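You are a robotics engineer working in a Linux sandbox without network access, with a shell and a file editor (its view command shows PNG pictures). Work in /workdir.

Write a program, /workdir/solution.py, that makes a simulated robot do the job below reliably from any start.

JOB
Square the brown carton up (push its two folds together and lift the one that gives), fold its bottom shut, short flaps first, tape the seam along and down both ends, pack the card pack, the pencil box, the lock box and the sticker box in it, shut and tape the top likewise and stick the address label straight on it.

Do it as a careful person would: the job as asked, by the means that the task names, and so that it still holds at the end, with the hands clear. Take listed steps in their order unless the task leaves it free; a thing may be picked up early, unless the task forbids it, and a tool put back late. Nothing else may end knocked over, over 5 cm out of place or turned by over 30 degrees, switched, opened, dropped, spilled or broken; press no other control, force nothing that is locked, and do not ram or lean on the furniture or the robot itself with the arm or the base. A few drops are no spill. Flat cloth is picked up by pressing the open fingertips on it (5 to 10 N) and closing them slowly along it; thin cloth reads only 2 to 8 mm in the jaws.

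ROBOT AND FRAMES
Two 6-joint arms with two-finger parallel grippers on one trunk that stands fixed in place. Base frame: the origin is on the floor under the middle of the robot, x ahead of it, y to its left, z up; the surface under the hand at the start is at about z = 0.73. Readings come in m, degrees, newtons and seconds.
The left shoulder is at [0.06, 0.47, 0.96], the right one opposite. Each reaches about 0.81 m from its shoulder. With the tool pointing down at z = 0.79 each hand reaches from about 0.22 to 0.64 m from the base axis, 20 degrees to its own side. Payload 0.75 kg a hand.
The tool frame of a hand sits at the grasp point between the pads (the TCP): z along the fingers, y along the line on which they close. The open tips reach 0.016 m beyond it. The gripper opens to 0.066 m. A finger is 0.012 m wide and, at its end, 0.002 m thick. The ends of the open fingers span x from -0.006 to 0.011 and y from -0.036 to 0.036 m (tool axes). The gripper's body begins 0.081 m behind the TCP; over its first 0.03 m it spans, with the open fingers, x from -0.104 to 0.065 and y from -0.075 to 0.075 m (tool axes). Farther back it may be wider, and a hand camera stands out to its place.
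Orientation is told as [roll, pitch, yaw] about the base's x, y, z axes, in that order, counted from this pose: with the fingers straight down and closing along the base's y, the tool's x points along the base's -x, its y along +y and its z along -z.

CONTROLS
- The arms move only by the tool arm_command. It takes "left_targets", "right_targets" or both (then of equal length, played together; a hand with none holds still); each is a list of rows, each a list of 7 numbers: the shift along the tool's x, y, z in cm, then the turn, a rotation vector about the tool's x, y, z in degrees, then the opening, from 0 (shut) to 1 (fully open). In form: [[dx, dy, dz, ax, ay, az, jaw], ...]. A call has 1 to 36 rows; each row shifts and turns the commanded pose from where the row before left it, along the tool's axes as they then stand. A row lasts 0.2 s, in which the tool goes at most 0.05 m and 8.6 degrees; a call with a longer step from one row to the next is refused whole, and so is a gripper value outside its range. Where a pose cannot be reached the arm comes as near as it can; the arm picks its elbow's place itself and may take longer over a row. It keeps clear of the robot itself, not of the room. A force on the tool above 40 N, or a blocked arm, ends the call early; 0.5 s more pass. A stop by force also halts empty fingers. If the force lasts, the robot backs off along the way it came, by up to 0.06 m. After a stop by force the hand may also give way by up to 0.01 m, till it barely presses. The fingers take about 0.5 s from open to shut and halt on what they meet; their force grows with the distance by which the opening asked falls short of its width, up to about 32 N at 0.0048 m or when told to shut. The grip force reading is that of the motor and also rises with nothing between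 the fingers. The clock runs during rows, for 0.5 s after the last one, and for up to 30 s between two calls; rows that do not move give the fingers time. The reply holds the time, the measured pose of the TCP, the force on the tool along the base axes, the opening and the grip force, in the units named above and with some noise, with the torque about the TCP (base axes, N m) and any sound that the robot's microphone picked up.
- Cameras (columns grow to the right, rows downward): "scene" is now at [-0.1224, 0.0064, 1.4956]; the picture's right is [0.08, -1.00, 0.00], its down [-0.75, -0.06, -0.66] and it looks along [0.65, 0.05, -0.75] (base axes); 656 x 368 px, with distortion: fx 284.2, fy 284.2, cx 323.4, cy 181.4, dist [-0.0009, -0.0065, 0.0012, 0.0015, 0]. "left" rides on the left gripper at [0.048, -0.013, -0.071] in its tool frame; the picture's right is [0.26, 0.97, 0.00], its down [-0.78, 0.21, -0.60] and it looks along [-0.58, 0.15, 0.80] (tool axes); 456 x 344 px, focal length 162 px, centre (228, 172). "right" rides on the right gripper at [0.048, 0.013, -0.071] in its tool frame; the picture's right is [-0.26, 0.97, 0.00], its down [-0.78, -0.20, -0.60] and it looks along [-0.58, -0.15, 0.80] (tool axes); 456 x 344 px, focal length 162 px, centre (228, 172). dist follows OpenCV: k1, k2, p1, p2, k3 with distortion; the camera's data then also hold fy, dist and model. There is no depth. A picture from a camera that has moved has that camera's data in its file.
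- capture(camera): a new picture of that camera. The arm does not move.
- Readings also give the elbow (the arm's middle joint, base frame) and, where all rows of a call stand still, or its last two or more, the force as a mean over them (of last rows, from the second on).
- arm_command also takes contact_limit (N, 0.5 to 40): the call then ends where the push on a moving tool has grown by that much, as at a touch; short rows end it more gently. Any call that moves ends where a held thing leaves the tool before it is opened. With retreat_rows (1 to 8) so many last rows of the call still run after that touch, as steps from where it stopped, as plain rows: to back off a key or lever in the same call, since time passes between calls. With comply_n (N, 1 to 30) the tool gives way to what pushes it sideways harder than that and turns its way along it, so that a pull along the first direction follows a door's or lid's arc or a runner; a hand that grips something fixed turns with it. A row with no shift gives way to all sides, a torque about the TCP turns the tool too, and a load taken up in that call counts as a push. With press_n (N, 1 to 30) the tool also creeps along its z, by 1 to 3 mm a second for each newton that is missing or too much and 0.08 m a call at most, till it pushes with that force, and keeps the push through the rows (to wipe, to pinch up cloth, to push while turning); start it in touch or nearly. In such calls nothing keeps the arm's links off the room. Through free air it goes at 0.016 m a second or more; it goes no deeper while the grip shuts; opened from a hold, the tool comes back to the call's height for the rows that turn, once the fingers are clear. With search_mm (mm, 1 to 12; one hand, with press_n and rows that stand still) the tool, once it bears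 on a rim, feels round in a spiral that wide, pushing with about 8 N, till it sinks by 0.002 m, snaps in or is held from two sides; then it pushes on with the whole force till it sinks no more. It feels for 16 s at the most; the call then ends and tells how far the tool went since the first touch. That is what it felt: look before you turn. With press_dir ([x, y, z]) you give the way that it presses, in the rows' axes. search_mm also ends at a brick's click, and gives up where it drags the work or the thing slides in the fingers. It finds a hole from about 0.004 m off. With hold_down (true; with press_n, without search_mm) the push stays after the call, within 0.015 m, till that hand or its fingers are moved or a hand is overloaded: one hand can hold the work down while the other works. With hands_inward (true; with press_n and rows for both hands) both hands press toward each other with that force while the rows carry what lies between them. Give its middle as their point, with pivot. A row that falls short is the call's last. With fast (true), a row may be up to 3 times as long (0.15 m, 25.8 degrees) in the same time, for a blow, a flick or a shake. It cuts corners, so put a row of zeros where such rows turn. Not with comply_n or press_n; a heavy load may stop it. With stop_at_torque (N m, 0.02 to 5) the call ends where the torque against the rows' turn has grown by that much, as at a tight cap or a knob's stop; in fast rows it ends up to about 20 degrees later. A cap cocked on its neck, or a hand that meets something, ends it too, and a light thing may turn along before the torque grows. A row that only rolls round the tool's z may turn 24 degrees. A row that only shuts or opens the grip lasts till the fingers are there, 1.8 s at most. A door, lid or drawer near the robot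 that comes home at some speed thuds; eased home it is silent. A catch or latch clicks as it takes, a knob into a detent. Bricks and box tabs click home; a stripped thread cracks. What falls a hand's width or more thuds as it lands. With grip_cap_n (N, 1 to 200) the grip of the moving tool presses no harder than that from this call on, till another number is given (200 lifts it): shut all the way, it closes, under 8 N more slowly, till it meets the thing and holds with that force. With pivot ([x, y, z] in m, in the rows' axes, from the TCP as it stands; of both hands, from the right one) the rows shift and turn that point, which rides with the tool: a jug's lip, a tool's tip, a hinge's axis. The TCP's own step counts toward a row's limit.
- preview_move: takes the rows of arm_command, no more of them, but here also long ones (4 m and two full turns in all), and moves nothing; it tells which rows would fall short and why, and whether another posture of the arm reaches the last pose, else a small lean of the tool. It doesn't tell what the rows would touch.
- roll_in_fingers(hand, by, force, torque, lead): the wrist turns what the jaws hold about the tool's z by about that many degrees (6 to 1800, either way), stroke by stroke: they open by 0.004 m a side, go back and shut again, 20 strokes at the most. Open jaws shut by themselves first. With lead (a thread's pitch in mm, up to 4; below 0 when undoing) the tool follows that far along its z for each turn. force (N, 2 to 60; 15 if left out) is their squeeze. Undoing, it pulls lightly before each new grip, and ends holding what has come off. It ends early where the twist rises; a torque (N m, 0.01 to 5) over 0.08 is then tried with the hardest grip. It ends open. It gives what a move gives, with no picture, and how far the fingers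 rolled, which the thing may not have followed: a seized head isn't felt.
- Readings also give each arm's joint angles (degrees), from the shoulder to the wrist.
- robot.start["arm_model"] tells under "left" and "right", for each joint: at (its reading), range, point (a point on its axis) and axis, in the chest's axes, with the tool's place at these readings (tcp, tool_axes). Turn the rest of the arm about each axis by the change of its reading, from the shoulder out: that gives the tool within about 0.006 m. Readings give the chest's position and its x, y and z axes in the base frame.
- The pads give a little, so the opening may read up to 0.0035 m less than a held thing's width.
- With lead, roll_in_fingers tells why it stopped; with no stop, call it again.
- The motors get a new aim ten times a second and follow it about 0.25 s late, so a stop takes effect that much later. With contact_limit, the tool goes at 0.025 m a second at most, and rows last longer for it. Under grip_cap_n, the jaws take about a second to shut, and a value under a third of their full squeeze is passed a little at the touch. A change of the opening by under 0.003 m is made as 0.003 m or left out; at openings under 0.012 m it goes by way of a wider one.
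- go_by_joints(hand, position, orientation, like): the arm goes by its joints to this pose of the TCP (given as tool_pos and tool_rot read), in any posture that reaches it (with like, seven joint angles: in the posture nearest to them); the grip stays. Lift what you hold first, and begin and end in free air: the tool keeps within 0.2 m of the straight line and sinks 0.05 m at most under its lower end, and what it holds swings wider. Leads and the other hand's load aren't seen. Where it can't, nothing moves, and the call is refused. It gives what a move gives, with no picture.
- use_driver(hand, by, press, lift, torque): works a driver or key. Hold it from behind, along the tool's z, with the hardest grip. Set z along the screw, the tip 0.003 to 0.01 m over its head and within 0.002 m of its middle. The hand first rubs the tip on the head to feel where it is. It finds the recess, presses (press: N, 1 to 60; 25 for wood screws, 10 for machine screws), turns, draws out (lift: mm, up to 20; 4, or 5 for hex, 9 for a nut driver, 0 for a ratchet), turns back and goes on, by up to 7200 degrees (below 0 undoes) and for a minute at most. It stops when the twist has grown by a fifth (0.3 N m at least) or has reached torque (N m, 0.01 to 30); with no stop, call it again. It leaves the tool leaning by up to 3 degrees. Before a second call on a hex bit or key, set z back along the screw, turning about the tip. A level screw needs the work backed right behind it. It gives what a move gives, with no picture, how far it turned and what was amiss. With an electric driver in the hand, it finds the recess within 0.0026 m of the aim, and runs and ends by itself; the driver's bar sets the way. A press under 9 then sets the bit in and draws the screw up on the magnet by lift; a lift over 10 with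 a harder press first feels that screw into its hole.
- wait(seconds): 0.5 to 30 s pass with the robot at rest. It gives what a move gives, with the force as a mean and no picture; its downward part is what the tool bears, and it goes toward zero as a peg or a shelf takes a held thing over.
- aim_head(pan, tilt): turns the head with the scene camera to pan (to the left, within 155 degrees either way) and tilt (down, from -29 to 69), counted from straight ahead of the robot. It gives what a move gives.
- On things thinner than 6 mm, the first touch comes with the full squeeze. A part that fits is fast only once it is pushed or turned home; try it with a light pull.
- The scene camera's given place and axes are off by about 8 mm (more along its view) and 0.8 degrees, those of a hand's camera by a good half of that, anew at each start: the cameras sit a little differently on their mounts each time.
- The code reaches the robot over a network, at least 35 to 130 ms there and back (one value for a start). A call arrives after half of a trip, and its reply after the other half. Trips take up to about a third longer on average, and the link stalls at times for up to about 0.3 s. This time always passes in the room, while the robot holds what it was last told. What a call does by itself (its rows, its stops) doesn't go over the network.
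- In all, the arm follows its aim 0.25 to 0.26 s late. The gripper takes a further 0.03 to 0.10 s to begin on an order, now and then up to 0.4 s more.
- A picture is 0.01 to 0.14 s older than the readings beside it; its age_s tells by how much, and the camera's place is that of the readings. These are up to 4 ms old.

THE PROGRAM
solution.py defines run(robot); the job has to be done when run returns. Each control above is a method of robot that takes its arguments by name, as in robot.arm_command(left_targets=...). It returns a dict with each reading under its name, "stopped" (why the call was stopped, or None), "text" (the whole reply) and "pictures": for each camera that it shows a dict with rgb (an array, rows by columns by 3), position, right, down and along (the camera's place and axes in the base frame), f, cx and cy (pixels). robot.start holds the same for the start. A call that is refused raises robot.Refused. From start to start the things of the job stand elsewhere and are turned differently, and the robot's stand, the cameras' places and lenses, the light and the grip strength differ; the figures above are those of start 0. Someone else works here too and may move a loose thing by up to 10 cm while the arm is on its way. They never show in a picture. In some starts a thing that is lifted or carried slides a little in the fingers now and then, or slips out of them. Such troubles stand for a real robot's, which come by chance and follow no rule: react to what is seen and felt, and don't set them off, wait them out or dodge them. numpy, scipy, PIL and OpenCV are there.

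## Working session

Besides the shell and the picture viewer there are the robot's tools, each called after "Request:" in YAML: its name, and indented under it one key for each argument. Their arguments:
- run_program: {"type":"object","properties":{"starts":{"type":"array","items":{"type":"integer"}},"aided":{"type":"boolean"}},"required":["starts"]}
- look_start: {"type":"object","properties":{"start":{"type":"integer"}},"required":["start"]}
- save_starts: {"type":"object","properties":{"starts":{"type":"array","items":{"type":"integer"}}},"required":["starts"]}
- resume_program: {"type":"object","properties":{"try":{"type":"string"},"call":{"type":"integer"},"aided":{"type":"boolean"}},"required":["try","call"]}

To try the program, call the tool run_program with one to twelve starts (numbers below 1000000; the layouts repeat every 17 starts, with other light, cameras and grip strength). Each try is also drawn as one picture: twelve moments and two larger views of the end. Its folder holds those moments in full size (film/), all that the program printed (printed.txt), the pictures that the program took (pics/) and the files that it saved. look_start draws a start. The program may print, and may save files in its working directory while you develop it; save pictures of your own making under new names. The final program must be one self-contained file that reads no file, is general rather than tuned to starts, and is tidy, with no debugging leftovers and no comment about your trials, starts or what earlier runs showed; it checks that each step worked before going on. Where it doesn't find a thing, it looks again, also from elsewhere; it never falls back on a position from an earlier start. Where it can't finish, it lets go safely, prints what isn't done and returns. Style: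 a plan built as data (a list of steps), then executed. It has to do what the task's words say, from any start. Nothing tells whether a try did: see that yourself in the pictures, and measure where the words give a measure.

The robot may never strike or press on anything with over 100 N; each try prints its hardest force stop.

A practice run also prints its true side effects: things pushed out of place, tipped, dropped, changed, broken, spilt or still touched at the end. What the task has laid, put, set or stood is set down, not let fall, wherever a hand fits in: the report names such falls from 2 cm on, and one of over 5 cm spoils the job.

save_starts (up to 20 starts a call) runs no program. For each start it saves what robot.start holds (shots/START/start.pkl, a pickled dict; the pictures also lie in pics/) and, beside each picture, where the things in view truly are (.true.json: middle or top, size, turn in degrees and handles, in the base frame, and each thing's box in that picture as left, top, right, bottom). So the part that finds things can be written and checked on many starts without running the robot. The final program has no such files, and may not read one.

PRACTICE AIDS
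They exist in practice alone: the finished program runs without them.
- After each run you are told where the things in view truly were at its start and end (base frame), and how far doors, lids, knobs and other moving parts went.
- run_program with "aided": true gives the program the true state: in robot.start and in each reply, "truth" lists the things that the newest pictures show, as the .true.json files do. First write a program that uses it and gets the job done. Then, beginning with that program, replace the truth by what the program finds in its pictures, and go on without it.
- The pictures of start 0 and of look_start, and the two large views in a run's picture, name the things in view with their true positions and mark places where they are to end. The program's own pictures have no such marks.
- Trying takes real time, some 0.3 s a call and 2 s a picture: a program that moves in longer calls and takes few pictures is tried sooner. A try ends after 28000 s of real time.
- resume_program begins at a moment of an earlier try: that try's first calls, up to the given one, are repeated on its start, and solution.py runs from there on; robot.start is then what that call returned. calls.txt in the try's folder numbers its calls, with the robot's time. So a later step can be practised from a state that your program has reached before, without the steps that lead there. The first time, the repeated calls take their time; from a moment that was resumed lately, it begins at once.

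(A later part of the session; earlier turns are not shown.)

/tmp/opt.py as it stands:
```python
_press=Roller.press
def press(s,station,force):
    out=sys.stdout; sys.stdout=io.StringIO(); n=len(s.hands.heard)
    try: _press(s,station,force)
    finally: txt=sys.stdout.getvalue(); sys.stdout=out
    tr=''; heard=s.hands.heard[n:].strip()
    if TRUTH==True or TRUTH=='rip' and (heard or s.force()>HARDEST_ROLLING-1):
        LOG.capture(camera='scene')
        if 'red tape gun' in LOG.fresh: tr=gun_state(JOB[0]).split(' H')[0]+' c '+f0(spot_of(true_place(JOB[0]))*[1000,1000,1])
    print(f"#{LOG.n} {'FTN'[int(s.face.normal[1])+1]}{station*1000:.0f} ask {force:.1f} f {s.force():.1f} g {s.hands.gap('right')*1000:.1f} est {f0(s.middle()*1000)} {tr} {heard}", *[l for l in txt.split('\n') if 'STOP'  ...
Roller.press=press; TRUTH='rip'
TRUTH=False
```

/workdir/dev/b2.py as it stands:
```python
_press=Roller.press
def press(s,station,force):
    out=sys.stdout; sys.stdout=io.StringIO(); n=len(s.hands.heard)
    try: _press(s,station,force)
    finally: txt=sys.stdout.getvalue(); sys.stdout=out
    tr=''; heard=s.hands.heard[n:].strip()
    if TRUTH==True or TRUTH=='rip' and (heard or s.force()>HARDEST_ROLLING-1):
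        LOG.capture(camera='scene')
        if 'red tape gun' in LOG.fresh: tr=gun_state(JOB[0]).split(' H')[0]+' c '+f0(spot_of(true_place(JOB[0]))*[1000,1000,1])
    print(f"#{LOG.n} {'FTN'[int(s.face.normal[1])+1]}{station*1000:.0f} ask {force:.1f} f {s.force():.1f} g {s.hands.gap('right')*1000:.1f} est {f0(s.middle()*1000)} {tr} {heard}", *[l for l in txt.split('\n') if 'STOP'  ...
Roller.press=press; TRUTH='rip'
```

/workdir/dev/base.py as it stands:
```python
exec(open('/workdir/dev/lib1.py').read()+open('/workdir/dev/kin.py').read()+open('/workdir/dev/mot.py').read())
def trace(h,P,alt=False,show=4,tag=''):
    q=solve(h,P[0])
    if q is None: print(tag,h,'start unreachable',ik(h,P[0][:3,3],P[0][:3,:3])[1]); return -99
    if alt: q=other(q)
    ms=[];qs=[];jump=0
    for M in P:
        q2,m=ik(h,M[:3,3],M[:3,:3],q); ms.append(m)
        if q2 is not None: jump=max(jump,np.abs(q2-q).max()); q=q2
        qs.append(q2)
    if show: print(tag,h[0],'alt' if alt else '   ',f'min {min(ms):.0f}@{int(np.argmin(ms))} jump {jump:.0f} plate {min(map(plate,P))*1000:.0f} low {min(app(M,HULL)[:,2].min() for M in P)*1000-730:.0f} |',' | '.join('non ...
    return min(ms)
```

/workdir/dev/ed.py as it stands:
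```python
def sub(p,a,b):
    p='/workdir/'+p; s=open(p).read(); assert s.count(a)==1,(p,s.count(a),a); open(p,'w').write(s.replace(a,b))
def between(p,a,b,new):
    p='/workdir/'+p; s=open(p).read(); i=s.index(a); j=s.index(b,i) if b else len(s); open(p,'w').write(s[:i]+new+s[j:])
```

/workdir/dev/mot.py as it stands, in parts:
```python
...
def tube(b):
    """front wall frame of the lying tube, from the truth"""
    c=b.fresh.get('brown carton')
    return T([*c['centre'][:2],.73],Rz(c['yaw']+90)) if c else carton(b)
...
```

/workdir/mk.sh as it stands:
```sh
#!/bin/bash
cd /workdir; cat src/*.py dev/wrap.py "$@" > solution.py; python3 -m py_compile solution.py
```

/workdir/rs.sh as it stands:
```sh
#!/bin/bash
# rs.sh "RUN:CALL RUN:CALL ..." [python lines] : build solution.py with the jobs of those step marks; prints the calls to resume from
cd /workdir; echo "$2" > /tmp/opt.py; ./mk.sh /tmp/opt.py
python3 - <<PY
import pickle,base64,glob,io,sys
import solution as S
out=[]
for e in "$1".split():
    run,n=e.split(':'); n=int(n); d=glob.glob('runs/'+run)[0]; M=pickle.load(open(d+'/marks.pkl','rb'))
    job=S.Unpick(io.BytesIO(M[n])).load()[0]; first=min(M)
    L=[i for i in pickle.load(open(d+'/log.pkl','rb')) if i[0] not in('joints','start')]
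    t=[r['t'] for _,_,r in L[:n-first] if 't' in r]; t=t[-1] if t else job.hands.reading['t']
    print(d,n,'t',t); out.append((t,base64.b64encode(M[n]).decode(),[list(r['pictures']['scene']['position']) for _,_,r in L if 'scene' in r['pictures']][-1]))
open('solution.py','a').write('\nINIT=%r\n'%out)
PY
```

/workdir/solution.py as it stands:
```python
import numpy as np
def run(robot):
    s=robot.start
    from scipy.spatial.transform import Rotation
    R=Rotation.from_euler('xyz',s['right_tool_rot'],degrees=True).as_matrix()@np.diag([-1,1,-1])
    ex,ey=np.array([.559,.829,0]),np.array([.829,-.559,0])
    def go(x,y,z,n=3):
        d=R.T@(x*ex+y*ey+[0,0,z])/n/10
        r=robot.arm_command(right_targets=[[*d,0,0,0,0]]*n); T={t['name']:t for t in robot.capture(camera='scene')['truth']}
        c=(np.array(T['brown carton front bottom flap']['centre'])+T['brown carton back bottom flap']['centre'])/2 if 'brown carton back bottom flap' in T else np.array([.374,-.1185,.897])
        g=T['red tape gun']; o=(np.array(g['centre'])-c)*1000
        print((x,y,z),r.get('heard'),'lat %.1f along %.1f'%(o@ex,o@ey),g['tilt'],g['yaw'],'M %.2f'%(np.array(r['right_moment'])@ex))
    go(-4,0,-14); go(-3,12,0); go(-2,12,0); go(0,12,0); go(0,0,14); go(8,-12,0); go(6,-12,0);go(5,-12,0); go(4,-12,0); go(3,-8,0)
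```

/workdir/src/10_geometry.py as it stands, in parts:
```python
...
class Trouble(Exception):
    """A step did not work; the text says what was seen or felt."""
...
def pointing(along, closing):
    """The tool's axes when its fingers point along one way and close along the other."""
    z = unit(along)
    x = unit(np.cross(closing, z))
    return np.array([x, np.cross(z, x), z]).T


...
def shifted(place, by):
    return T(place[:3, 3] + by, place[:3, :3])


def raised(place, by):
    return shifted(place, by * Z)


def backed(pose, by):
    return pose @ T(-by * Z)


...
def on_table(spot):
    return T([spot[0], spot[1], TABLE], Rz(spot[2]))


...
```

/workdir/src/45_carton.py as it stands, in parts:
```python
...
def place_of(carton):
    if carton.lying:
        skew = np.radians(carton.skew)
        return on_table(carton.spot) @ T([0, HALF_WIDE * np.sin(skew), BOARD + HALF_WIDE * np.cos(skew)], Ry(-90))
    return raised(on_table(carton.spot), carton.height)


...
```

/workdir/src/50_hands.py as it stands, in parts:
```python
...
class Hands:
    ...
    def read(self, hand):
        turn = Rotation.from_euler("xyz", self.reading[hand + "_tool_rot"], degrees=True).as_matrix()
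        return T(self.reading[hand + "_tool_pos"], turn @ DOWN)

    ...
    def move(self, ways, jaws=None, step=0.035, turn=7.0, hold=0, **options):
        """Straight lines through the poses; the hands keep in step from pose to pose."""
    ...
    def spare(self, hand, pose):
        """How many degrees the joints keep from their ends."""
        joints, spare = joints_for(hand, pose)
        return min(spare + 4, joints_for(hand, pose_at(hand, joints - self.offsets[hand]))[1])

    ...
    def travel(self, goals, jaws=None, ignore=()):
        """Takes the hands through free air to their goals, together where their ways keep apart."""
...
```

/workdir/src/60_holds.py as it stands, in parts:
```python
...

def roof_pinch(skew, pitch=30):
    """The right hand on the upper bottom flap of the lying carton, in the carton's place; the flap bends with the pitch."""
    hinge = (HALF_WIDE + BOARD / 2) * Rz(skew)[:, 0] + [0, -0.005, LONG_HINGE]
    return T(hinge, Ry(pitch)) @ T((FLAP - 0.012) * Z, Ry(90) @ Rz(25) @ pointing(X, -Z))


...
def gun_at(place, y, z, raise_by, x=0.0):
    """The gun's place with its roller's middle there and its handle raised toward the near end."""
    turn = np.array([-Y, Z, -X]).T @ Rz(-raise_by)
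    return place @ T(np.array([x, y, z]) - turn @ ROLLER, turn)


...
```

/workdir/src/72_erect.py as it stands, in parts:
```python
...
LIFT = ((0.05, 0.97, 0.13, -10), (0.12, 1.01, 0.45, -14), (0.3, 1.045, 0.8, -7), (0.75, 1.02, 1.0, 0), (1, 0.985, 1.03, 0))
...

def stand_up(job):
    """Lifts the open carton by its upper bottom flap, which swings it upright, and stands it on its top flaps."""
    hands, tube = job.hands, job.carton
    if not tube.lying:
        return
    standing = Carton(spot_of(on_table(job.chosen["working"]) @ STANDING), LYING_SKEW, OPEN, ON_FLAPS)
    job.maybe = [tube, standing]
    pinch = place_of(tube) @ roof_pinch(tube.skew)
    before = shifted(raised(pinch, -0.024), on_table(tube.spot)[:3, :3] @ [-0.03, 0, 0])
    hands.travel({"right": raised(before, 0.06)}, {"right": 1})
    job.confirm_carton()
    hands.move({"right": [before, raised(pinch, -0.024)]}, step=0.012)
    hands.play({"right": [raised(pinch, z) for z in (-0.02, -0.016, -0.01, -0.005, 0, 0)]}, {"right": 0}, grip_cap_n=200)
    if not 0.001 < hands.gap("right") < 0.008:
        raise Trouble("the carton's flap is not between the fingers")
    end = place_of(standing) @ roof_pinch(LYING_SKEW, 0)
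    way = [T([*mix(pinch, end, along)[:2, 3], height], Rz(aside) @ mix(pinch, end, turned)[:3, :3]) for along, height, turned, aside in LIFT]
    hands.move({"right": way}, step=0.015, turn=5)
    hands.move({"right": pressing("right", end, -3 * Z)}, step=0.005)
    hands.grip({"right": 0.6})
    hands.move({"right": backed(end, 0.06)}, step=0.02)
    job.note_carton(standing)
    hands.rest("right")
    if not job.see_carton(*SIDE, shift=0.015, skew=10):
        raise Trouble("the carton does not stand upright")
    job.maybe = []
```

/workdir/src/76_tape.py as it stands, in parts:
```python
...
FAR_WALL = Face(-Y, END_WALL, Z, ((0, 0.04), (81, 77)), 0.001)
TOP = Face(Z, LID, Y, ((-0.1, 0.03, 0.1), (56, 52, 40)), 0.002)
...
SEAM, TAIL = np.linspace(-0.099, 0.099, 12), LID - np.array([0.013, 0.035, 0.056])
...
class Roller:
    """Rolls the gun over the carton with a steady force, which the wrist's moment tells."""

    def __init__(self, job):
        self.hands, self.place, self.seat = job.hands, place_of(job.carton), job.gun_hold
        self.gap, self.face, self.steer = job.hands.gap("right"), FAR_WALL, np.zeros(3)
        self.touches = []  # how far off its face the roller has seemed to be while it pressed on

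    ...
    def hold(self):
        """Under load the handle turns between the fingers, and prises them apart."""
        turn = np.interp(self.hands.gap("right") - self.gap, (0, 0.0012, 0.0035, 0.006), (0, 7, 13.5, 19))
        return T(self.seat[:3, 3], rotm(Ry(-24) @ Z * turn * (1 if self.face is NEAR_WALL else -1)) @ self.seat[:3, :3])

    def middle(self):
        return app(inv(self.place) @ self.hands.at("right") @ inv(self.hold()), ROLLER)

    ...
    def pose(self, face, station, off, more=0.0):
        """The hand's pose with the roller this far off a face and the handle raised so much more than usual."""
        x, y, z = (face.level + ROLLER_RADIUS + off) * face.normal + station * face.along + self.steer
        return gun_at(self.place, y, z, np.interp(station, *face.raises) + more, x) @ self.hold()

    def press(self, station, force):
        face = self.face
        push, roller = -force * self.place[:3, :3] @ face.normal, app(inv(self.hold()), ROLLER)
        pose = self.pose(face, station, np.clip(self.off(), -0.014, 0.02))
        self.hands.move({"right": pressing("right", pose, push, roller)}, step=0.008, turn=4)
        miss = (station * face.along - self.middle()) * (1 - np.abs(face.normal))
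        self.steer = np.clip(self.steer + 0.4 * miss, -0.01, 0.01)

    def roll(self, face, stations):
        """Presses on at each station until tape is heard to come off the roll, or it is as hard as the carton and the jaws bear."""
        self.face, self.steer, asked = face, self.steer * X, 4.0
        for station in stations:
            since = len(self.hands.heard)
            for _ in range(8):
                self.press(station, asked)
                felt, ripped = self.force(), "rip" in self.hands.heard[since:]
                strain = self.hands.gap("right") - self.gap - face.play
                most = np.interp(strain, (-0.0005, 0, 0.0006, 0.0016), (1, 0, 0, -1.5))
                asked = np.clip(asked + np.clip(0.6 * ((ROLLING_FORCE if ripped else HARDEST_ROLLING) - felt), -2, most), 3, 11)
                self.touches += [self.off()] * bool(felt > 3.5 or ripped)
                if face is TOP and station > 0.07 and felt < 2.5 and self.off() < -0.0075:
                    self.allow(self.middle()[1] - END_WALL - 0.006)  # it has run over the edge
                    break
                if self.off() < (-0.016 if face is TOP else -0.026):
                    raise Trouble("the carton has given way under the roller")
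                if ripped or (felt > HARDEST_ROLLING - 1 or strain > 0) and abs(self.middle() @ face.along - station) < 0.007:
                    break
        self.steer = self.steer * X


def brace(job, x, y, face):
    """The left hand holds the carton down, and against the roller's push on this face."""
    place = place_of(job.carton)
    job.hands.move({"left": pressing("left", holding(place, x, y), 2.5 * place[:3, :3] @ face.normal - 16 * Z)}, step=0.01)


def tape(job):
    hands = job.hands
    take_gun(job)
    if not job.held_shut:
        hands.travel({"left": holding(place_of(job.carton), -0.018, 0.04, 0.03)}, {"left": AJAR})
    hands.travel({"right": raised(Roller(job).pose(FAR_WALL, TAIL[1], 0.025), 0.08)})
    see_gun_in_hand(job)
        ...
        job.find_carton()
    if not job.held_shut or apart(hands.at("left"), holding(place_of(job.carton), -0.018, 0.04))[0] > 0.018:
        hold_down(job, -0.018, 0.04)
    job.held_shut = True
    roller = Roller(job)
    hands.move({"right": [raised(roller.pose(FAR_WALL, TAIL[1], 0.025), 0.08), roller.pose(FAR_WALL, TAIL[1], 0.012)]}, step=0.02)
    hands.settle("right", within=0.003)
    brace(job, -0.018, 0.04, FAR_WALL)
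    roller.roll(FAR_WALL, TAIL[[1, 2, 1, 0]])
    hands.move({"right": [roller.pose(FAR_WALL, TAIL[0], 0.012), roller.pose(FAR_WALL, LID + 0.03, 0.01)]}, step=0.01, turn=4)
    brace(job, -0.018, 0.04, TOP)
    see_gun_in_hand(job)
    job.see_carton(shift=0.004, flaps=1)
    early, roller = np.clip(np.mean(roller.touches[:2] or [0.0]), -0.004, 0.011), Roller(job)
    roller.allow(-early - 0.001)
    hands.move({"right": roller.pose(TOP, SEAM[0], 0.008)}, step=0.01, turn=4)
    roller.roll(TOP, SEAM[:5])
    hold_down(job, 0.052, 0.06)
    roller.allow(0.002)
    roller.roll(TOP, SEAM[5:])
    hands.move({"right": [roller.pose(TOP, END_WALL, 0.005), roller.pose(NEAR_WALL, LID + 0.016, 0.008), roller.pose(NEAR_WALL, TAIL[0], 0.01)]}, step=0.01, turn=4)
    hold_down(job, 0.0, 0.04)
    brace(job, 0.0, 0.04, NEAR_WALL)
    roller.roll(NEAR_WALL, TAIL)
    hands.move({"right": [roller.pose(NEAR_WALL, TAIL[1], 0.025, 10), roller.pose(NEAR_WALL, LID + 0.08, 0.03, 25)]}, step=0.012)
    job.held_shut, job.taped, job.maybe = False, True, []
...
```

```bash
cd /workdir && cat > dev/e43.py <<'E'
exec(open('/workdir/dev/ed.py').read())
sub('src/60_holds.py','''def roof_pinch(skew, pitch=30):''','''def roof_pinch(skew, pitch=30, aslant=25):''')
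sub('src/60_holds.py','''Ry(90) @ Rz(25) @ pointing(X, -Z))''','''Ry(90) @ Rz(aslant) @ pointing(X, -Z))''')
sub('src/72_erect.py','''def stand_up(job):''','''def hoisting(tube, standing, aslant):
    """The right hand's way: in under the lying carton's upper flap, up with it, down on the other flaps, and away."""
    pinch, end = place_of(tube) @ roof_pinch(tube.skew, 30, aslant), place_of(standing) @ roof_pinch(LYING_SKEW, 0, aslant)
    before = shifted(raised(pinch, -0.024), on_table(tube.spot)[:3, :3] @ [-0.03, 0, 0])
    lift = [T([*mix(pinch, end, along)[:2, 3], height], Rz(aside) @ mix(pinch, end, turned)[:3, :3]) for along, height, turned, aside in LIFT]
    return [raised(before, 0.06), before, pinch, *lift, end, backed(end, 0.06)]


def stand_up(job):''')
sub('src/72_erect.py','''    pinch = place_of(tube) @ roof_pinch(tube.skew)
    before = shifted(raised(pinch, -0.024), on_table(tube.spot)[:3, :3] @ [-0.03, 0, 0])
    hands.travel({"right": raised(before, 0.06)}, {"right": 1})
''','''    spare = lambda way: min(6, *(hands.spare("right", mix(a, b, share)) for a, b in zip(way, way[1:]) for share in np.linspace(0, 1, 6)))
    above, before, pinch, *lift, end, away = max((hoisting(tube, standing, aslant) for aslant in (25, 15, 5, -5)), key=spare)
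    hands.travel({"right": above}, {"right": 1})
''')
sub('src/72_erect.py','''    end = place_of(standing) @ roof_pinch(LYING_SKEW, 0)
    way = [T([*mix(pinch, end, along)[:2, 3], height], Rz(aside) @ mix(pinch, end, turned)[:3, :3]) for along, height, turned, aside in LIFT]
    hands.move({"right": way}, step=0.015, turn=5)
''','''    hands.move({"right": lift}, step=0.015, turn=5)
''')
sub('src/72_erect.py','''    hands.move({"right": backed(end, 0.06)}, step=0.02)
''','''    hands.move({"right": away}, step=0.02)
''')
E
python3 dev/e43.py; cat dev/t40.py; python3 dev/t40.py | tail -50 | cut -c1-150
```

```text
import re,glob,sys,numpy as np,collections
pat=re.compile(r'#(\d+) ([FTN])(-?\d+) ask ([\d.]+) f (-?[\d.]+) g ([\d.]+) est (-?\d+),(-?\d+),(-?\d+)(.*)')
rows=[];passes=[]
for d in sorted(sum((glob.glob('/workdir/runs/'+g) for g in sys.argv[1:]),[])):
    try: txt=open(d+'/log.txt').read()
    except: continue
    for part in re.split(r'\n== ',txt):
        if '] tape the' not in part.split('\n')[0]: continue
        P=[(m[2],int(m[3]),float(m[4]),float(m[5]),float(m[6]),m[10].count('rip'),m[10].count('snap')) for m in pat.finditer(part)]
        rows+=P; s=''
        last=None;st=[]
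        for p in P:
            if (p[0],p[1])!=last: st.append([p[0],0,0,0,0])
            last=(p[0],p[1]); st[-1][1]+=1; st[-1][2]+=p[5]; st[-1][3]=p[2]; st[-1][4]=p[3]
        s=' '.join(f+':'+''.join(str(x[2]) if x[2] else '.' for x in st if x[0]==f) for f in 'FTN')
        miss=' '.join(f'{x[0]}({x[1]},{x[3]:.0f},{x[4]:.0f})' for x in st if not x[2] and x[0]=='T')
        T=[p for p in P if p[0]=='T' and p[5]]
        print(d.split('/')[-1],part.split('\n')[0][-6:],s,len(P),'top ask %.1f felt %.1f'%tuple(np.mean([p[2:4] for p in T],0)) if T else '',miss)
```

```bash
cd /workdir && cat src/74_fold.py; cat dev/dbg.py | head -120
```

```text
# ---------------------------------------------------------------- folding the flaps

SLACK, HOLD_DOWN, TRAPPING, ANCHORED = 0.014, 14.0, 34.0, -15.0
BRACING = {"left": (0.5, HOLD_DOWN), "right": (1.0, 8.0)}  # the share of the other hand's push that a hand meets, and how it presses down


def pinch_flaps(job, *flaps):
    """Takes these flaps between the fingertips: long ones firmly, short ones lightly."""
    hands, carton = job.hands, job.carton
    holds = {FLAP_HANDS[flap]: flap_pinch(place_of(carton), flap, carton.flaps[flap], carton.skew, firm=1 - flap % 2)[0] for flap in flaps}
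    wide = 1 if flaps[0] % 2 else 0.7
    back = 0.066 if flaps == (2,) else 0.035
    hands.travel({hand: hands.hovering(hand, backed(hold, back), 0.02) for hand, hold in holds.items()}, {hand: wide for hand in holds})
    if len(flaps) == 2:
        job.confirm_carton()
    hands.move(holds, step=0.012)
    hands.grip({hand: 0 for hand in holds}, 8 if flaps[0] % 2 else 200)
    if any(hands.gap(hand) < 0.001 for hand in holds):
        hands.grip({hand: wide for hand in holds})
        hands.move({hand: backed(hold, back + 0.015) for hand, hold in holds.items()})
        raise Trouble("a flap is not between the fingers")


def flap_push(flap, angle, way, firm):
    """A loose flap is pushed shut; a firmly pinched one is pressed down, which keeps the carton from sliding."""
    if flap == 0:
        return 9.5 * unit(way * (1 - firm) - 0.5 * Z) * np.interp(angle, (42, 50), (0, 1))
    return (7.5, 4.5)[flap % 2] * way * np.clip(0.3 + angle / 20, 0.3, 1) * (1 - firm) - 8 * (firm == 1) * Z


def swing_flaps(job, goals, firm=(0, 0), braced=None):
    """Turns flaps inward to these angles. Firm tells how the pinch begins and ends; braced is where the other hand holds the carton."""
    hands, place, paths, jaws, ends = job.hands, place_of(job.carton), {}, {}, {}
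    count = 2 + int(max(*(abs(goal - job.carton.flaps[flap]) / 4 for flap, goal in goals.items()), 14 * (firm[0] - firm[1])))
    for flap, goal in goals.items():
        hand = FLAP_HANDS[flap]
        for share in shares(count):
            angle, held = np.interp(share, (0, 1), (job.carton.flaps[flap], goal)), np.interp(share, (0, 1), firm)
            pose, way, jaw = ends[hand] = flap_pinch(place, flap, angle, slack=SLACK * (held < 1), firm=held)
            push = flap_push(flap, angle, way, held)
            paths.setdefault(hand, []).append(pressing(hand, pose, push))
            jaws.setdefault(hand, []).append(jaw * (held < 1))
            if braced is not None:
                against, down = BRACING[OTHER[hand]]
                paths.setdefault(OTHER[hand], []).append(pressing(OTHER[hand], braced, -against * push * [1, 1, 0] - down * Z))
    free = hands.play(paths, jaws, grip_cap_n=200)
    job.note_carton(flaps=tuple(goals.get(flap, angle) for flap, angle in enumerate(job.carton.flaps)))
    if not free or any((pose - hands.at(hand))[:3, 3] @ way > 0.022 for hand, (pose, way, _) in ends.items()):
        raise Trouble("a flap has jammed")


def hold_down(job, x, y):
    """Lays the left hand's finger on this place of the shut flaps, and presses there."""
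    hands, place = job.hands, place_of(job.carton)
    hands.move({"left": [raised(hands.at("left"), 0.024), holding(place, x, y, 0.02), holding(place, x, y)]}, {"left": AJAR}, step=0.012)
    hands.move({"left": pressing("left", holding(place, x, y), -HOLD_DOWN * Z)}, step=0.01)


def turn_by_short_flaps(job, goal):
    """Squares the carton and takes it to a spot, with a hand on each short flap."""
    start = job.carton
    pinch_flaps(job, 1, 3)
    upright = np.array(start.flaps) * [1, 0, 1, 0]
    states = [start._replace(skew=start.skew * (1 - share), flaps=start.flaps + (upright - start.flaps) * share) for share in shares(4)]
    states += [states[-1]._replace(spot=start.spot + (goal - start.spot) * share) for share in shares(10)]
    job.hands.move({FLAP_HANDS[flap]: [flap_pinch(place_of(state), flap, state.flaps[flap], state.skew)[0] for state in states] for flap in (1, 3)},
                   step=0.01, turn=4)
    job.note_carton(states[-1])


def straddle_short_flaps(job):
    """Sets a finger outside each short flap, however far these have sprung up."""
    hands, (left, _, right, _) = job.hands, job.carton.flaps
    holds = {FLAP_HANDS[flap]: flap_pinch(place_of(job.carton), flap, 15)[0] for flap in (1, 3)}
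    hands.travel({hand: hands.hovering(hand, backed(hold, 0.035), 0.02) for hand, hold in holds.items()}, {hand: 1 for hand in holds})
    hands.move(holds, step=0.012)
    job.note_carton(flaps=(left, 15, right, 15))


def fold_short_flaps(job):
    goal = job.chosen["working"]
    if job.creased and job.carton.flaps[0] > TRAPPING:
        return
    if job.creased:
        straddle_short_flaps(job)
    else:
        job.maybe = [job.carton._replace(spot=goal, skew=0.0)]
        turn_by_short_flaps(job, goal)
    job.creased = True
    job.maybe = [job.carton._replace(flaps=flaps) for flaps in ((0, 60, -5, 60), (20, 80, -5, 80), (46, 85, -5, 85), (46, 85, 46, 85))]
    for angle in (30, 102):
        swing_flaps(job, {1: angle, 3: angle})


def trap_short_flaps(job):
    """The right hand keeps both short flaps down until the left long flap is over them, and then holds the carton by the other."""
    hands, place = job.hands, place_of(job.carton)
    near, way, _ = flap_pinch(place, 1, 104, slack=-0.022)
    leaving = [raised(flap_pinch(place, 3, angle, slack=SLACK)[0], up) for angle, up in ((70, 0.015), (40, 0.05))]
    hands.move({"left": pressing("left", near, 4 * way), "right": [*leaving, toggle(place, 0.045, -0.02, 0.1)]}, {"left": 0}, step=0.02)
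    hands.grip({"right": 1})
    hands.move({"right": [pressing("right", toggle(place, 0.045, y, z), -force * Z) for y, z, force in
                          ((-0.02, 0.05, 0), (-0.018, -0.008, 4), (0, -0.014, 6))]}, step=0.008)
    hands.move({"left": raised(backed(near, 0.07), 0.045)}, step=0.02)
    pinch_flaps(job, 0)
    swing_flaps(job, {0: 42}, (1, 1))
    hands.grip({"right": 0.3})
    hands.move({"right": [toggle(place, *way) for way in TOGGLE_OUT]}, step=0.012, turn=5)
    pinch_flaps(job, 2)
    swing_flaps(job, {2: ANCHORED}, (1, 1))
    for angle, firm in ((57, (1, 1)), (67, (1, 0)), (88, (0, 0))):
        swing_flaps(job, {0: angle}, firm, flap_pinch(place, 2, ANCHORED, firm=1)[0])


def touch_long_flaps(job):
    """Sets a fingertip on each of the long flaps that have sprung up."""
    holds = {FLAP_HANDS[flap]: flap_pinch(place_of(job.carton), flap, job.carton.flaps[flap], slack=SLACK) for flap in (0, 2)}
    job.hands.travel({hand: raised(pose, 0.05) for hand, (pose, _, _) in holds.items()}, {hand: jaw for hand, (_, _, jaw) in holds.items()})
    job.hands.move({hand: pose for hand, (pose, _, _) in holds.items()}, step=0.01)
    swing_flaps(job, {0: 88})


def fold_long_flaps(job):
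    """Ends with the left hand holding both long flaps down."""
    hands, place, sprung = job.hands, place_of(job.carton), job.carton.flaps[0] > TRAPPING
    (touch_long_flaps if sprung else trap_short_flaps)(job)
    brace = holding(place, 0.025, 0.086, lean=40)
    hands.move({"left": pressing("left", brace, -HOLD_DOWN * Z)}, {"left": AJAR}, step=0.006)
    if not sprung:
        swing_flaps(job, {2: -5}, (1, 0), brace)
    for angle in (max(30, job.carton.flaps[2]), 88):
        swing_flaps(job, {2: angle}, braced=brace)
    hands.move({"right": pressing("right", straddling(place), -11 * Z)}, {"right": 0.62}, step=0.008, turn=4)
    job.see_carton(flaps=1)
    hold_down(job, -0.018, 0.04)
    hands.move({"right": [straddling(place), raised(straddling(place), 0.06)]}, step=0.015)
    hands.rest("right")
    views = [hands.view(name) for name in ("scene", "right")]
    (shut, carton), (sprung, _) = (carton_fit(views, job.carton._replace(flaps=(88, 90, angle, 90)), flaps=(3, 1, 4, 1)) for angle in (88, 53))
    if shut < max(0.4, sprung - 0.03):
        raise Trouble("the long flaps are not shut")
    job.note_carton(carton, flaps=SHUT)
    job.held_shut = True


exec(open('/workdir/dev/base.py').read()); exec(open('/workdir/dev/vis.py').read())
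import glob,os
from PIL import Image
def load(run):
    """list of (call, camera, picture, reply)"""
    d=glob.glob('/workdir/runs/'+run)[0]; out=[]
    last={}
    for i,(n,k,r) in enumerate(pickle.load(open(d+"/log.pkl","rb"))):
        last=r={**last,**r}
        for c,p in r['pictures'].items():
            f=glob.glob(f'{d}/pics/*_{c}.json'); f=[x for x in sorted(f) if np.allclose(json.load(open(x))['position'],p['position'],atol=1e-4) and abs(json.load(open(x)).get('age_s',0)-p.get('age_s',0))<1e-4]
            if f: out.append((i,c,dict(p,rgb=np.array(Image.open(f[0].replace('.json','.png')).convert('RGB'))),r))
    return out
def draw(view,shape,place=None,s=2,crop=None,mask=False):
    im=view.rgb.copy()
    if mask: im[view.free<.5]=(im[view.free<.5]*.5+[0,0,90]).astype(np.uint8)
    im=cv2.resize(im,None,fx=s,fy=s,interpolation=cv2.INTER_CUBIC); P=Pieces(view,shape,place)
    if len(P.edge):
        P.nearest_edges()
        for e,f,t,h in zip(P.ends,P.found,P.trust,P.hidden[:,4]):
            a,b=((e+.5)*s-.5)*16; a,b=a*.75+b*.25,a*.25+b*.75
            cv2.line(im,tuple(a.astype(int)),tuple(b.astype(int)),(0,120,255) if h else (0,255,0) if t>.4 and abs(f)<1.5 else (255,0,0),1,cv2.LINE_AA,4)
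    if crop: im=im[int(crop[1]*s):int(crop[3]*s),int(crop[0]*s):int(crop[2]*s)]
    return im
def sheet(ims,cols,name='a'):
    h=max(i.shape[0] for i in ims); w=max(i.shape[1] for i in ims); ims=[np.pad(i,((0,h-i.shape[0]),(0,w-i.shape[1]),(0,0))) for i in ims]; ims+=[ims[0]*0]*(-len(ims)%cols)
    Image.fromarray(np.vstack([np.hstack(ims[i:i+cols]) for i in range(0,len(ims),cols)])).save(f'/workdir/v/{name}.png')
ITEMS=('card pack','pencil box','lock box','sticker box')
def true_world(tr):
    c=tr['brown carton inside']; R=Rz(c['yaw']+90); S=[flat_shape(T(np.array([*c['top'][:2],0.73])+R@[0.04,0,0],R))]
    for n in ITEMS: t=tr[n]; S.append(box_shape(on_table([*t['centre'][:2],t['yaw']]),t['size']))
    t=tr['label feeder']; S.append((np.zeros((0,2,3)),box_shape(on_table([*t['centre'][:2],t['yaw']]),t['size'])[1]))
    return joined(S)
```

```bash
cd /workdir && ./rs.sh "135_start88:98" "$(cat dev/b2.py)
TRUTH=False; STOP='take the tape'" ; python3 dev/t40.py '12[189]_*' '135_*' | cut -c1-110; cat runs/134_start90/calls.txt | sed -n 1,3p
```

```text
runs/135_start88 98 t 182.4
121_start52 bottom F:1111 T:111111111111 N:111 26 top ask 5.0 felt 5.7 
121_start52 he top F:1121 T:111111111111 N:1.2 25 top ask 4.1 felt 5.8 
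121_start53 bottom F:1.11 T:1.1111111111 N:1.1 25 top ask 4.4 felt 6.0 T(1,6,9)
121_start53 he top F:1211 T:111111111111 N:1.1 25 top ask 3.8 felt 6.1 
121_start54 bottom F:1.11 T:1.111111111. N: 18 top ask 3.4 felt 6.6 T(1,4,8) T(2,4,1)
121_start54 bottom F:1111 T:1.111.11111. N: 19 top ask 3.4 felt 6.5 T(2,5,10) T(1,4,8) T(1,3,0)
121_start54 bottom F:1111 T:1.111111111. N: 17 top ask 4.2 felt 6.1 T(1,6,8) T(1,3,0)
121_start54 bottom F:1111 T:1.111111111. N: 18 top ask 4.4 felt 5.9 T(1,6,8) T(1,4,-0)
121_start55 bottom F:1111 T:111111111111 N:1.1 26 top ask 4.1 felt 6.1 
121_start55 he top F:1121 T:111111111111 N:1.1 24 top ask 4.2 felt 5.7 
121_start57 bottom F:1.11 T:..1111111111 N:1.1 26 top ask 3.1 felt 7.8 T(2,5,9) T(2,3,9)
121_start57 he top F:1211 T:111111111111 N:111 25 top ask 4.0 felt 6.0 
121_start59 bottom F:1111 T:111111111111 N:11. 25 top ask 4.9 felt 5.6 
121_start59 he top F:1111 T:111111111111 N:1.1 26 top ask 3.7 felt 6.0 
121_start60 bottom F:1.11 T:1.11.1.1111. N: 22 top ask 4.6 felt 6.3 T(1,6,8) T(2,5,8) T(3,6,9) T(2,5,1)
121_start60 bottom F:11.1 T:1.111111111. N: 18 top ask 4.3 felt 5.7 T(1,6,9) T(2,5,0)
121_start60 bottom F:11.1 T:1.111111111. N: 20 top ask 4.8 felt 5.9 T(2,6,9) T(2,5,0)
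121_start60 bottom F:11.1 T:1.111111111. N: 18 top ask 3.6 felt 5.7 T(2,6,11) T(1,3,0)
121_start61 bottom F:1.11 T:111111111111 N:1.1 26 top ask 3.9 felt 6.1 
121_start62 bottom F:1.11 T:11.111111111 N:1.1 28 top ask 3.8 felt 6.4 T(3,5,9)
121_start62 he top F:1211 T:111111111111 N:111 22 top ask 4.6 felt 5.6 
121_start63 bottom F:1.11 T:1.1111111111 N:1 25 top ask 5.2 felt 5.3 T(1,6,8)
121_start63 bottom F:11.1 T:1.1111111.11 N:. 27 top ask 4.5 felt 5.6 T(2,5,11) T(3,6,9)
121_start63 bottom F:11.1 T:1.111111111. N: 20 top ask 4.4 felt 6.1 T(1,6,9) T(2,5,0)
121_start63 bottom F:11.1 T:1.1111.1.1.1 N:. 23 top ask 4.4 felt 5.7 T(1,5,9) T(2,5,9) T(2,5,9) T(2,5,8)
121_start65 bottom F:1.11 T:1.1111.11111 N:1.1 28 top ask 4.2 felt 5.9 T(3,4,9) T(2,5,8)
128_start61 bottom F:1111 T:1.1111111111 N:1.1 25 top ask 3.5 felt 6.0 T(1,4,9)
128_start61 he top F:1111 T:1.1111111111 N:112 24 top ask 3.4 felt 6.6 T(1,4,10)
128_start64 bottom F:1111 T:1.1111111111 N:1.1 24 top ask 4.2 felt 5.8 T(1,6,9)
128_start64 he top F:1111 T:1.111111.111 N:1.1 25 top ask 3.8 felt 6.2 T(1,6,10) T(2,4,8)
128_start66 bottom F:1.11 T:1.1111111111 N:1.1 27 top ask 4.0 felt 6.1 T(1,5,9)
128_start66 he top F:1211 T:1.1111111111 N:1.2 24 top ask 3.9 felt 6.0 T(1,6,9)
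128_start67 bottom F:1111 T:111111111111 N:11. 23 top ask 3.5 felt 6.4 
128_start67 he top F:1211 T:1.1111111111 N:111 22 top ask 3.7 felt 6.2 T(1,5,9)
128_start68 bottom F:1111 T:1.1111111111 N:1.1 26 top ask 3.9 felt 5.4 T(2,5,12)
128_start68 he top F:1211 T:111111111111 N:1.1 26 top ask 3.9 felt 6.1 
128_start69 bottom F:1111 T:1.1111111111 N:1.1 27 top ask 4.0 felt 5.8 T(2,4,9)
128_start69 he top F: T: N: 0  
128_start69 he top F:. T: N: 2  
128_start69 he top F: T: N: 0  
128_start69 he top F: T: N: 0  
128_start70 bottom F:1..1 T:1.1111111111 N:1.1 26 top ask 3.8 felt 5.9 T(1,6,11)
128_start70 he top F:1211 T:1.1111111111 N:1.1 26 top ask 3.5 felt 5.9 T(2,5,13)
128_start71 bottom F:1111 T:1.1111111111 N:11. 25 top ask 4.1 felt 6.1 T(1,6,9)
128_start71 he top F:1121 T:1.1111111111 N:1.1 27 top ask 4.1 felt 5.8 T(3,6,10)
128_start73 bottom F:1111 T:111111111111 N:11. 24 top ask 4.3 felt 5.7 
128_start73 he top F:1211 T:111111111111 N:111 23 top ask 4.1 felt 5.6 
128_start74 bottom F:1111 T:..1111111111 N:1.1 26 top ask 4.6 felt 6.0 T(4,7,9) T(1,6,9)
128_start74 he top F:1211 T:1.1111111111 N:111 23 top ask 3.3 felt 7.8 T(1,4,10)
128_start75 bottom F:1.11 T:1.1111111111 N:1.1 26 top ask 3.4 felt 6.8 T(1,4,9)
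128_start75 he top F:1211 T:1.1111111111 N:1.2 26 top ask 4.3 felt 5.8 T(1,6,9)
129_start55 bottom F:1111 T:1.111.11.111 N:1.1 25 top ask 3.5 felt 7.3 T(1,5,10) T(1,4,8) T(1,3,8)
129_start55 he top F:1211 T:1.1111111111 N:112 24 top ask 3.8 felt 6.2 T(1,5,8)
129_start69 bottom F:1111 T:1.1111111111 N:1.1 25 top ask 3.7 felt 6.1 T(1,5,10)
129_start69 he top F:11.1 T:1.1111111111 N:111 26 top ask 4.4 felt 6.2 T(2,5,9)
129_start72 bottom F:1111 T:1.1111111111 N:11. 24 top ask 4.5 felt 5.9 T(1,6,8)
129_start72 he top F:1211 T:1.1111111111 N:111 22 top ask 4.3 felt 5.9 T(1,6,9)
129_start76 bottom F:1111 T:1.1111111111 N:1.1 26 top ask 4.7 felt 5.7 T(2,7,10)
129_start76 he top F:1211 T:1.11.1111111 N:1.1 28 top ask 4.0 felt 5.6 T(2,5,9) T(2,5,9)
129_start77 bottom F:1111 T:1.1111111111 N:111 25 top ask 4.1 felt 5.9 T(2,6,10)
129_start77 he top F:1211 T:1.1111111111 N:111 25 top ask 4.0 felt 5.8 T(2,6,11)
129_start79 bottom F:1111 T:1.1111111111 N:11. 24 top ask 4.3 felt 5.8 T(1,6,9)
129_start79 he top F:1111 T:1.1111111111 N:1.1 24 top ask 4.1 felt 5.9 T(1,6,9)
129_start80 bottom F:1111 T:1111111.1111 N:111 29 top ask 4.9 felt 6.2 T(3,6,8)
129_start80 he top F:1111 T:111111111111 N:1.2 25 top ask 4.5 felt 5.7 
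129_start81 bottom F:1111 T:111111111111 N:1.1 25 top ask 4.1 felt 5.9 
129_start81 he top F:1211 T:1.1111111111 N:1.1 24 top ask 3.3 felt 6.9 T(2,4,9)
129_start82 bottom F:1111 T:1.1111111111 N:11. 25 top ask 4.3 felt 6.0 T(1,5,10)
129_start82 he top F:1211 T:111111111111 N:111 26 top ask 4.3 felt 5.8 
129_start83 bottom F:1111 T:1.111.111111 N:11. 27 top ask 3.3 felt 6.7 T(2,4,12) T(1,4,8)
129_start83 he top F:1121 T:1.1111111111 N:1.1 26 top ask 3.8 felt 5.7 T(2,6,12)
129_start84 bottom F:1111 T:1.1111111111 N:1.1 26 top ask 3.8 felt 5.9 T(1,5,9)
129_start84 he top F:1221 T:111111111111 N:111 25 top ask 3.6 felt 6.1 
135_start85 bottom F:1111 T:1.1111111111 N:1.1 24 top ask 4.2 felt 6.0 T(1,6,9)
135_start85 he top F:1121 T:..111.111111 N:111 26 top ask 3.9 felt 6.3 T(4,7,11) T(2,4,8) T(2,5,8)
135_start86 bottom F:1111 T:1.1111111111 N:11. 26 top ask 5.2 felt 5.8 T(1,6,8)
135_start86 he top F:1211 T:1.1111111111 N:111 23 top ask 3.9 felt 6.0 T(2,5,11)
135_start90 bottom F:1111 T:111111111111 N:111 25 top ask 3.7 felt 6.2 
135_start90 he top F:112. T:1.1111111111 N:1.1 25 top ask 3.7 felt 6.0 T(1,6,10)
135_start91 bottom F:. T: N: 2  
135_start91 bottom F: T: N: 0  
135_start91 bottom F: T: N: 0  
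135_start91 bottom F: T: N: 0  
135_start91 bottom F: T: N: 0  
1 1.2 s aim_head
2 3.9 s arm_command
3 4.8 s go_by_joints
```

```bash
cd /workdir && cat > dev/e44.py <<'E'
exec(open('/workdir/dev/ed.py').read())
f='src/76_tape.py'
sub(f,'''    def __init__(self, job):
        self.hands, self.place, self.seat = job.hands, place_of(job.carton), job.gun_hold
''','''    def __init__(self, job, aside=0.0):
        self.hands, self.place, self.seat, self.aside = job.hands, place_of(job.carton), job.gun_hold, aside
''')
sub(f,'''        return gun_at(self.place, y, z, np.interp(station, *face.raises) + more, x) @ self.hold()''',
'''        return gun_at(self.place, y, z, np.interp(station, *face.raises) + more, x + self.aside) @ self.hold()''')
sub(f,'''        miss = (station * face.along - self.middle()) * (1 - np.abs(face.normal))''',
'''        miss = (station * face.along + self.aside * X - self.middle()) * (1 - np.abs(face.normal))''')
sub(f,'''        self.steer = self.steer * X


def brace''','''        self.steer = self.steer * X

    def begin(self, face, stations):
        """Tape comes off the roll only along the seam's line: where little or none is heard, the run is made again farther to a side."""
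        for aside in self.aside + np.array([0, 0.015, -0.015]):
            since, self.aside, self.touches = len(self.hands.heard), aside, []
            self.hands.move({"right": self.pose(face, stations[0], 0.01)}, step=0.01, turn=4)
            self.roll(face, stations)
            if self.hands.heard[since:].count("rip") >= 2:
                return
            self.hands.move({"right": self.pose(face, stations[-1], 0.012)}, step=0.01, turn=4)
        raise Trouble("no tape comes off the roll")


def brace''')
sub(f,'''    roller.roll(FAR_WALL, TAIL[[1, 2, 1, 0]])''','''    roller.begin(FAR_WALL, TAIL[[1, 2, 1, 0]])''')
sub(f,'''-0.004, 0.011), Roller(job)
''','''-0.004, 0.011), Roller(job, roller.aside)
''')
sub(f,'''    hands.move({"right": roller.pose(TOP, SEAM[0], 0.008)}, step=0.01, turn=4)
    roller.roll(TOP, SEAM[:5])
''','''    roller.begin(TOP, SEAM[:5])
''')
E
python3 dev/e44.py; grep -n "^== " runs/135_start90/log.txt | head -14; sed -n '/take the tape gun$/,/put the gun back/p' runs/135_start90/log.txt | cut -c1-170 | head -50
```

```text
1:== 0 [0] look over the table
9:== 25 [1] choose where to work
11:== 25 [2] make room
50:== 74 [3] bring the flat carton into reach
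55:== 84 [4] square the carton up
80:== 111 [5] stand it bottom up
91:== 124 [6] fold the bottom's short flaps
100:== 132 [7] fold the bottom's long flaps
129:== 162 [8] take the tape gun
137:== 169 [9] tape the bottom
181:== 217 [10] put the gun back
189:== 225 [11] check the bottom's strip
194:== 231 [12] keep the room free
197:== 233 [13] turn the carton over
== 162 [8] take the tape gun
#163 331s take_gun:travel r 407,-609,832 e -1,-1,-0 F 0,-0,3 g 65.7 | 
#165 332s take_gun:move r 418,-596,793 e -1,-1,-1 F -3,2,2 g 65.7 | 
#166 334s take_gun:move r 419,-596,749 e -1,-1,-0 F -3,2,3 g 65.7 | 
#167 335s take_gun:grip r 420,-597,749 e 0,-2,-0 F -3,0,2 g 21.8 | 
#168 337s take_gun:move r 417,-596,826 e -2,-1,-3 F -1,-1,-8 g 21.8 | 
   TRUE  BBF=90 FBF=87 FTF=4 LBF=90 LW=87 |roller -280,-449,-20 t 3 gz -2,57 H -40,-19,-12 -1,-37,-0 M 0.09
   OWN at 372,-121,56 skew -1 flaps 90,90,90,90
== 169 [9] tape the bottom
#170 345s tape:travel r 493,-203,1138 e -1,-1,3 F -6,-3,-8 g 21.8 | 
#174 348s tape:move r 487,-192,1058 e 1,-2,4 F 0,1,-0 g 21.8 | 
#175 348s tape:settle r 486,-189,1055 e -0,1,1 F 1,-1,-2 g 21.8 | 
#176 349s brace:move l 344,-95,914 e 13,-10,52 F 8,-8,22 g 5.3 | 
#177 F14 ask 4.0 f 3.0 g 21.8 est 3,-123,13  
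#178 F14 ask 5.0 f 4.2 g 21.8 est -2,-121,9  rip
#179 F-7 ask 6.0 f 4.9 g 22.1 est 1,-122,-6  rip
#180 F14 ask 6.5 f 4.7 g 22.8 est -3,-127,9  rip
#181 F36 ask 6.5 f 5.5 g 23.1 est -1,-125,33  rip
#182 358s tape:move r 477,-181,1114 e -1,2,-5 F -0,-1,-8 g 21.8 | 
#183 358s brace:move l 343,-94,915 e 17,-5,46 F 6,-4,18 g 5.9 | 
#187 362s tape:move r 390,-120,1098 e -5,3,1 F 3,3,-2 g 21.8 | 
#188 T-99 ask 4.0 f -0.1 g 21.8 est -1,-88,60  
#189 T-99 ask 5.0 f 3.3 g 21.8 est 2,-93,55  rip
#190 T-81 ask 6.0 f 9.0 g 21.8 est 2,-84,54  rip
#191 T-63 ask 4.1 f 5.8 g 21.8 est 2,-63,54  rip
#192 T-45 ask 4.1 f 8.9 g 21.8 est -1,-49,54  rip
#193 T-27 ask 3.0 f 4.9 g 21.8 est 1,-27,54  rip
#194 372s hold_down:move l 356,-28,913 e -2,0,-1 F -1,0,3 g 8.6 | 
#195 374s hold_down:move l 357,-27,911 e 8,-9,38 F -2,0,24 g 5.3 | 
#196 T-9 ask 4.0 f 7.7 g 21.8 est 1,-6,54  rip
#197 T9 ask 3.0 f 5.9 g 21.8 est 0,11,54  rip
#198 T27 ask 3.0 f 5.8 g 21.8 est -1,28,54  rip
#199 T45 ask 3.0 f 5.8 g 21.8 est -0,46,54  rip
#200 T63 ask 3.0 f 6.6 g 21.8 est 1,64,54  rip
#201 T81 ask 3.0 f 6.6 g 21.8 est 0,80,54  rip
#202 T99 ask 3.0 f 4.4 g 21.8 est 0,103,54  rip
#203 387s tape:move r 140,46,1012 e -7,3,-2 F -2,2,-2 g 21.8 | 
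#204 390s hold_down:move l 344,-83,916 e -1,-1,2 F -3,3,3 g 8.3 | 
#205 392s hold_down:move l 344,-83,914 e 7,-11,46 F 8,-8,25 g 5.0 | 
#206 392s brace:move l 344,-82,914 e 13,-11,54 F 5,-5,29 g 4.3 | 
#207 N36 ask 4.0 f 0.8 g 21.8 est -1,134,37  
#208 N36 ask 5.0 f 0.1 g 21.8 est -1,124,33  
#209 N36 ask 6.0 f 1.5 g 21.8 est -0,114,33  
#210 N36 ask 7.0 f 2.9 g 21.8 est -1,113,34  
#211 N36 ask 8.0 f 3.9 g 22.1 est -0,116,31  rip
#212 N14 ask 9.0 f 3.5 g 22.4 est 1,116,16  rip
#213 N-7 ask 10.0 f 3.7 g 23.1 est -1,118,-10  rip
#214 404s tape:move r 179,22,1149 e -6,3,-6 F -0,-1,-8 g 22.8 | snap
#215 405s tape:move l 350,-75,967 e -1,-0,-6 F 0,-1,-3 g 8.6 | 
#216 408s tape:travel l 345,360,995 e -2,-0,1 F 4,-1,1 g 8.6 | 
```

```bash
cd /workdir && cat > dev/e45.py <<'E'
exec(open('/workdir/dev/ed.py').read())
f='src/76_tape.py'
sub(f,'''            since, self.aside, self.touches = len(self.hands.heard), aside, []
            self.hands.move({"right": self.pose(face, stations[0], 0.01)}, step=0.01, turn=4)
            self.roll(face, stations)
            if self.hands.heard[since:].count("rip") >= 2:
                return
            self.hands.move({"right": self.pose(face, stations[-1], 0.012)}, step=0.01, turn=4)
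''','''            if aside != self.aside:
                lifted, self.aside, self.touches = self.pose(face, stations[-1], 0.012), aside, []
                self.hands.move({"right": [lifted, self.pose(face, stations[0], 0.01)]}, step=0.01, turn=4)
            since = len(self.hands.heard)
            self.roll(face, stations)
            if self.hands.heard[since:].count("rip") >= 2:
                return
''')
sub(f,'''    roller.begin(TOP, SEAM[:5])
''','''    hands.move({"right": roller.pose(TOP, SEAM[0], 0.008)}, step=0.01, turn=4)
    roller.begin(TOP, SEAM[:5])
''')
E
python3 dev/e45.py; ./rs.sh "135_start88:98 135_start90:169" "$(cat dev/b2.py)
TRUTH='rip'; STOP='check the bottom'
_gun_at=gun_at
def gun_at(place,y,z,r,x=0.0): return _gun_at(place,y,z,r,x)
_see=see_gun_in_hand
def see_gun_in_hand(job):
    _see(job)
    if abs(job.chosen['working'][2]-55)<1:
        if not hasattr(job,'seat0'): job.seat0=T([0,0,-0.016])@job.gun_hold
        hold_gun(job,job.seat0)
"; cat dev/mk.sh mk.sh 2>/dev/null | head; grep -n "STOP" dev/*.py | head -5
```

```text
runs/135_start88 98 t 182.4
runs/135_start90 169 t 337.4
#!/bin/bash
cd /workdir; cat src/*.py dev/wrap.py "$@" > solution.py; python3 -m py_compile solution.py
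dev/b2.py:10:    print(f"#{LOG.n} {'FTN'[int(s.face.normal[1])+1]}{station*1000:.0f} ask {force:.1f} f {s.force():.1f} g {s.hands.gap('right')*1000:.1f} est {f0(s.middle()*1000)} {tr} {heard}", *[l for l in txt.split('\n') if 'STOP' in l or 'SHORT' in l])
dev/mot.py:58:                if 'as was asked' not in r['stopped']: print('   STOP',r['stopped'][:90])
dev/wrap.py:17:            if r.get('stopped'): print('   STOP', r['stopped'][:110])
dev/wrap.py:72:PROBE = set(); STOP = None; INIT = None
dev/wrap.py:84:        if STOP and step.name.startswith(STOP): raise Halt()
```

Request:
resume_program:
  try: "135_start88"
  call: 98
  aided: true

```text
start 88: the program ran to its end; ended at 417 s after 135 calls; force stops 0; side effects: none; picture: runs/140_start88/film.png
truly, at the start (base frame, m): brown carton middle [0.359, -0.141, 0.732], turned -107.0 degrees; card pack middle [0.226, 0.067, 0.742], turned 90.0 degrees; brown carton inside top [0.321, -0.129, 0.808], turned -107.0 degrees; pencil box middle [0.23, 0.187, 0.739], turned -130.0 degrees; lock box middle [0.367, 0.175, 0.746], turned -114.0 degrees; sticker box middle [0.324, 0.07, 0.744], turned -90.0 degrees; address label middle [0.509, 0.091, 0.806], turned -72.0 degrees; brown carton left wall middle [0.368, -0.112, 0.738], turned to 2.0 degrees (shut 90.0, open 0.0); brown carton left bottom flap middle [0.292, -0.088, 0.738], turned to 0.0 degrees (shut 90.0, open 0.0); brown carton front bottom flap middle [0.279, -0.116, 0.732], turned to 0.0 degrees (shut 90.0, open 0.0); brown carton left top flap middle [0.445, -0.136, 0.738], turned to 0.0 degrees (shut 90.0, open 0.0); brown carton back wall middle [0.314, -0.284, 0.741], turned to 178.0 degrees (shut 90.0, open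 0.0); brown carton back bottom flap middle [0.234, -0.259, 0.741], turned to 0.0 degrees (shut 90.0, open 0.0); brown carton front top flap middle [0.439, -0.166, 0.732], turned to 0.0 degrees (shut 90.0, open 0.0); brown carton back top flap middle [0.394, -0.309, 0.741], turned to 0.0 degrees (shut 90.0, open 0.0); label feeder middle [0.56, 0.107, 0.767], turned -72.0 degrees
truly, at the end (base frame, m): brown carton middle [0.316, -0.167, 0.851], turned -40.0 degrees; card pack middle [0.565, 0.244, 0.742], turned -1.0 degrees; brown carton inside top [0.366, -0.108, 0.891], turned -40.0 degrees; pencil box middle [0.23, 0.187, 0.739], turned -130.0 degrees; lock box middle [0.367, 0.175, 0.746], turned -114.0 degrees; sticker box middle [0.459, 0.228, 0.744], turned -90.0 degrees; address label middle [0.509, 0.091, 0.806], turned -72.0 degrees; red tape gun middle [0.453, -0.593, 0.759], turned -5.0 degrees; label feeder middle [0.56, 0.107, 0.767], turned -72.0 degrees; yellow t-shirt middle [0.38, -1.006, 0.762], its own corners (two of the hem, then the upper outer ends) [[0.301, -1.01, 0.731], [0.373, -1.001, 0.731], [0.429, -1.104, 0.731], [0.325, -0.929, 0.731]], the middle of its top edge [0.464, -1.028, 0.735], 21% lying open; brown carton left wall middle [0.287, -0.041, 0.851], turned to 87.5 degrees (shut 90.0, open 0.0); brown carton left bottom flap middle [0.315, -0.067, 0.893], turned to 90.0 degrees (shut 90.0, open 0.0); carton leaflet middle [0.695, -0.272, 0.863], turned -94.0 degrees
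truly, parts that move: brown carton left wall turns from 90 (shut) to 0 (open) degrees: 2 at the start, 2 to 135 on the way, 87.5 at the end; brown carton left bottom flap turns from 90 (shut) to 0 (open) degrees: 0 at the start, -1.3 to 113 on the way, 90 at the end; brown carton front bottom flap turns from 90 (shut) to 0 (open) degrees: 0 at the start, -12.3 to 90.3 on the way, 90.1 at the end; brown carton left top flap turns from 90 (shut) to 0 (open) degrees: 0 at the start, -0.3 to 0 on the way, -0.3 at the end; brown carton back wall turns from 90 (shut) to 0 (open) degrees: 178 at the start, 45 to 178 on the way, 92.6 at the end; brown carton back bottom flap turns from 90 (shut) to 0 (open) degrees: 0 at the start, -12.1 to 90.3 on the way, 90.3 at the end; brown carton front top flap turns from 90 (shut) to 0 (open) degrees: 0 at the start, 0 to 8.8 on the way, 0.4 at the end; brown carton back top flap turns from 90 (shut) to 0 (open) degrees: 0 at the start, -1.5 to 1.2 on the way, -0.2 at the end
```

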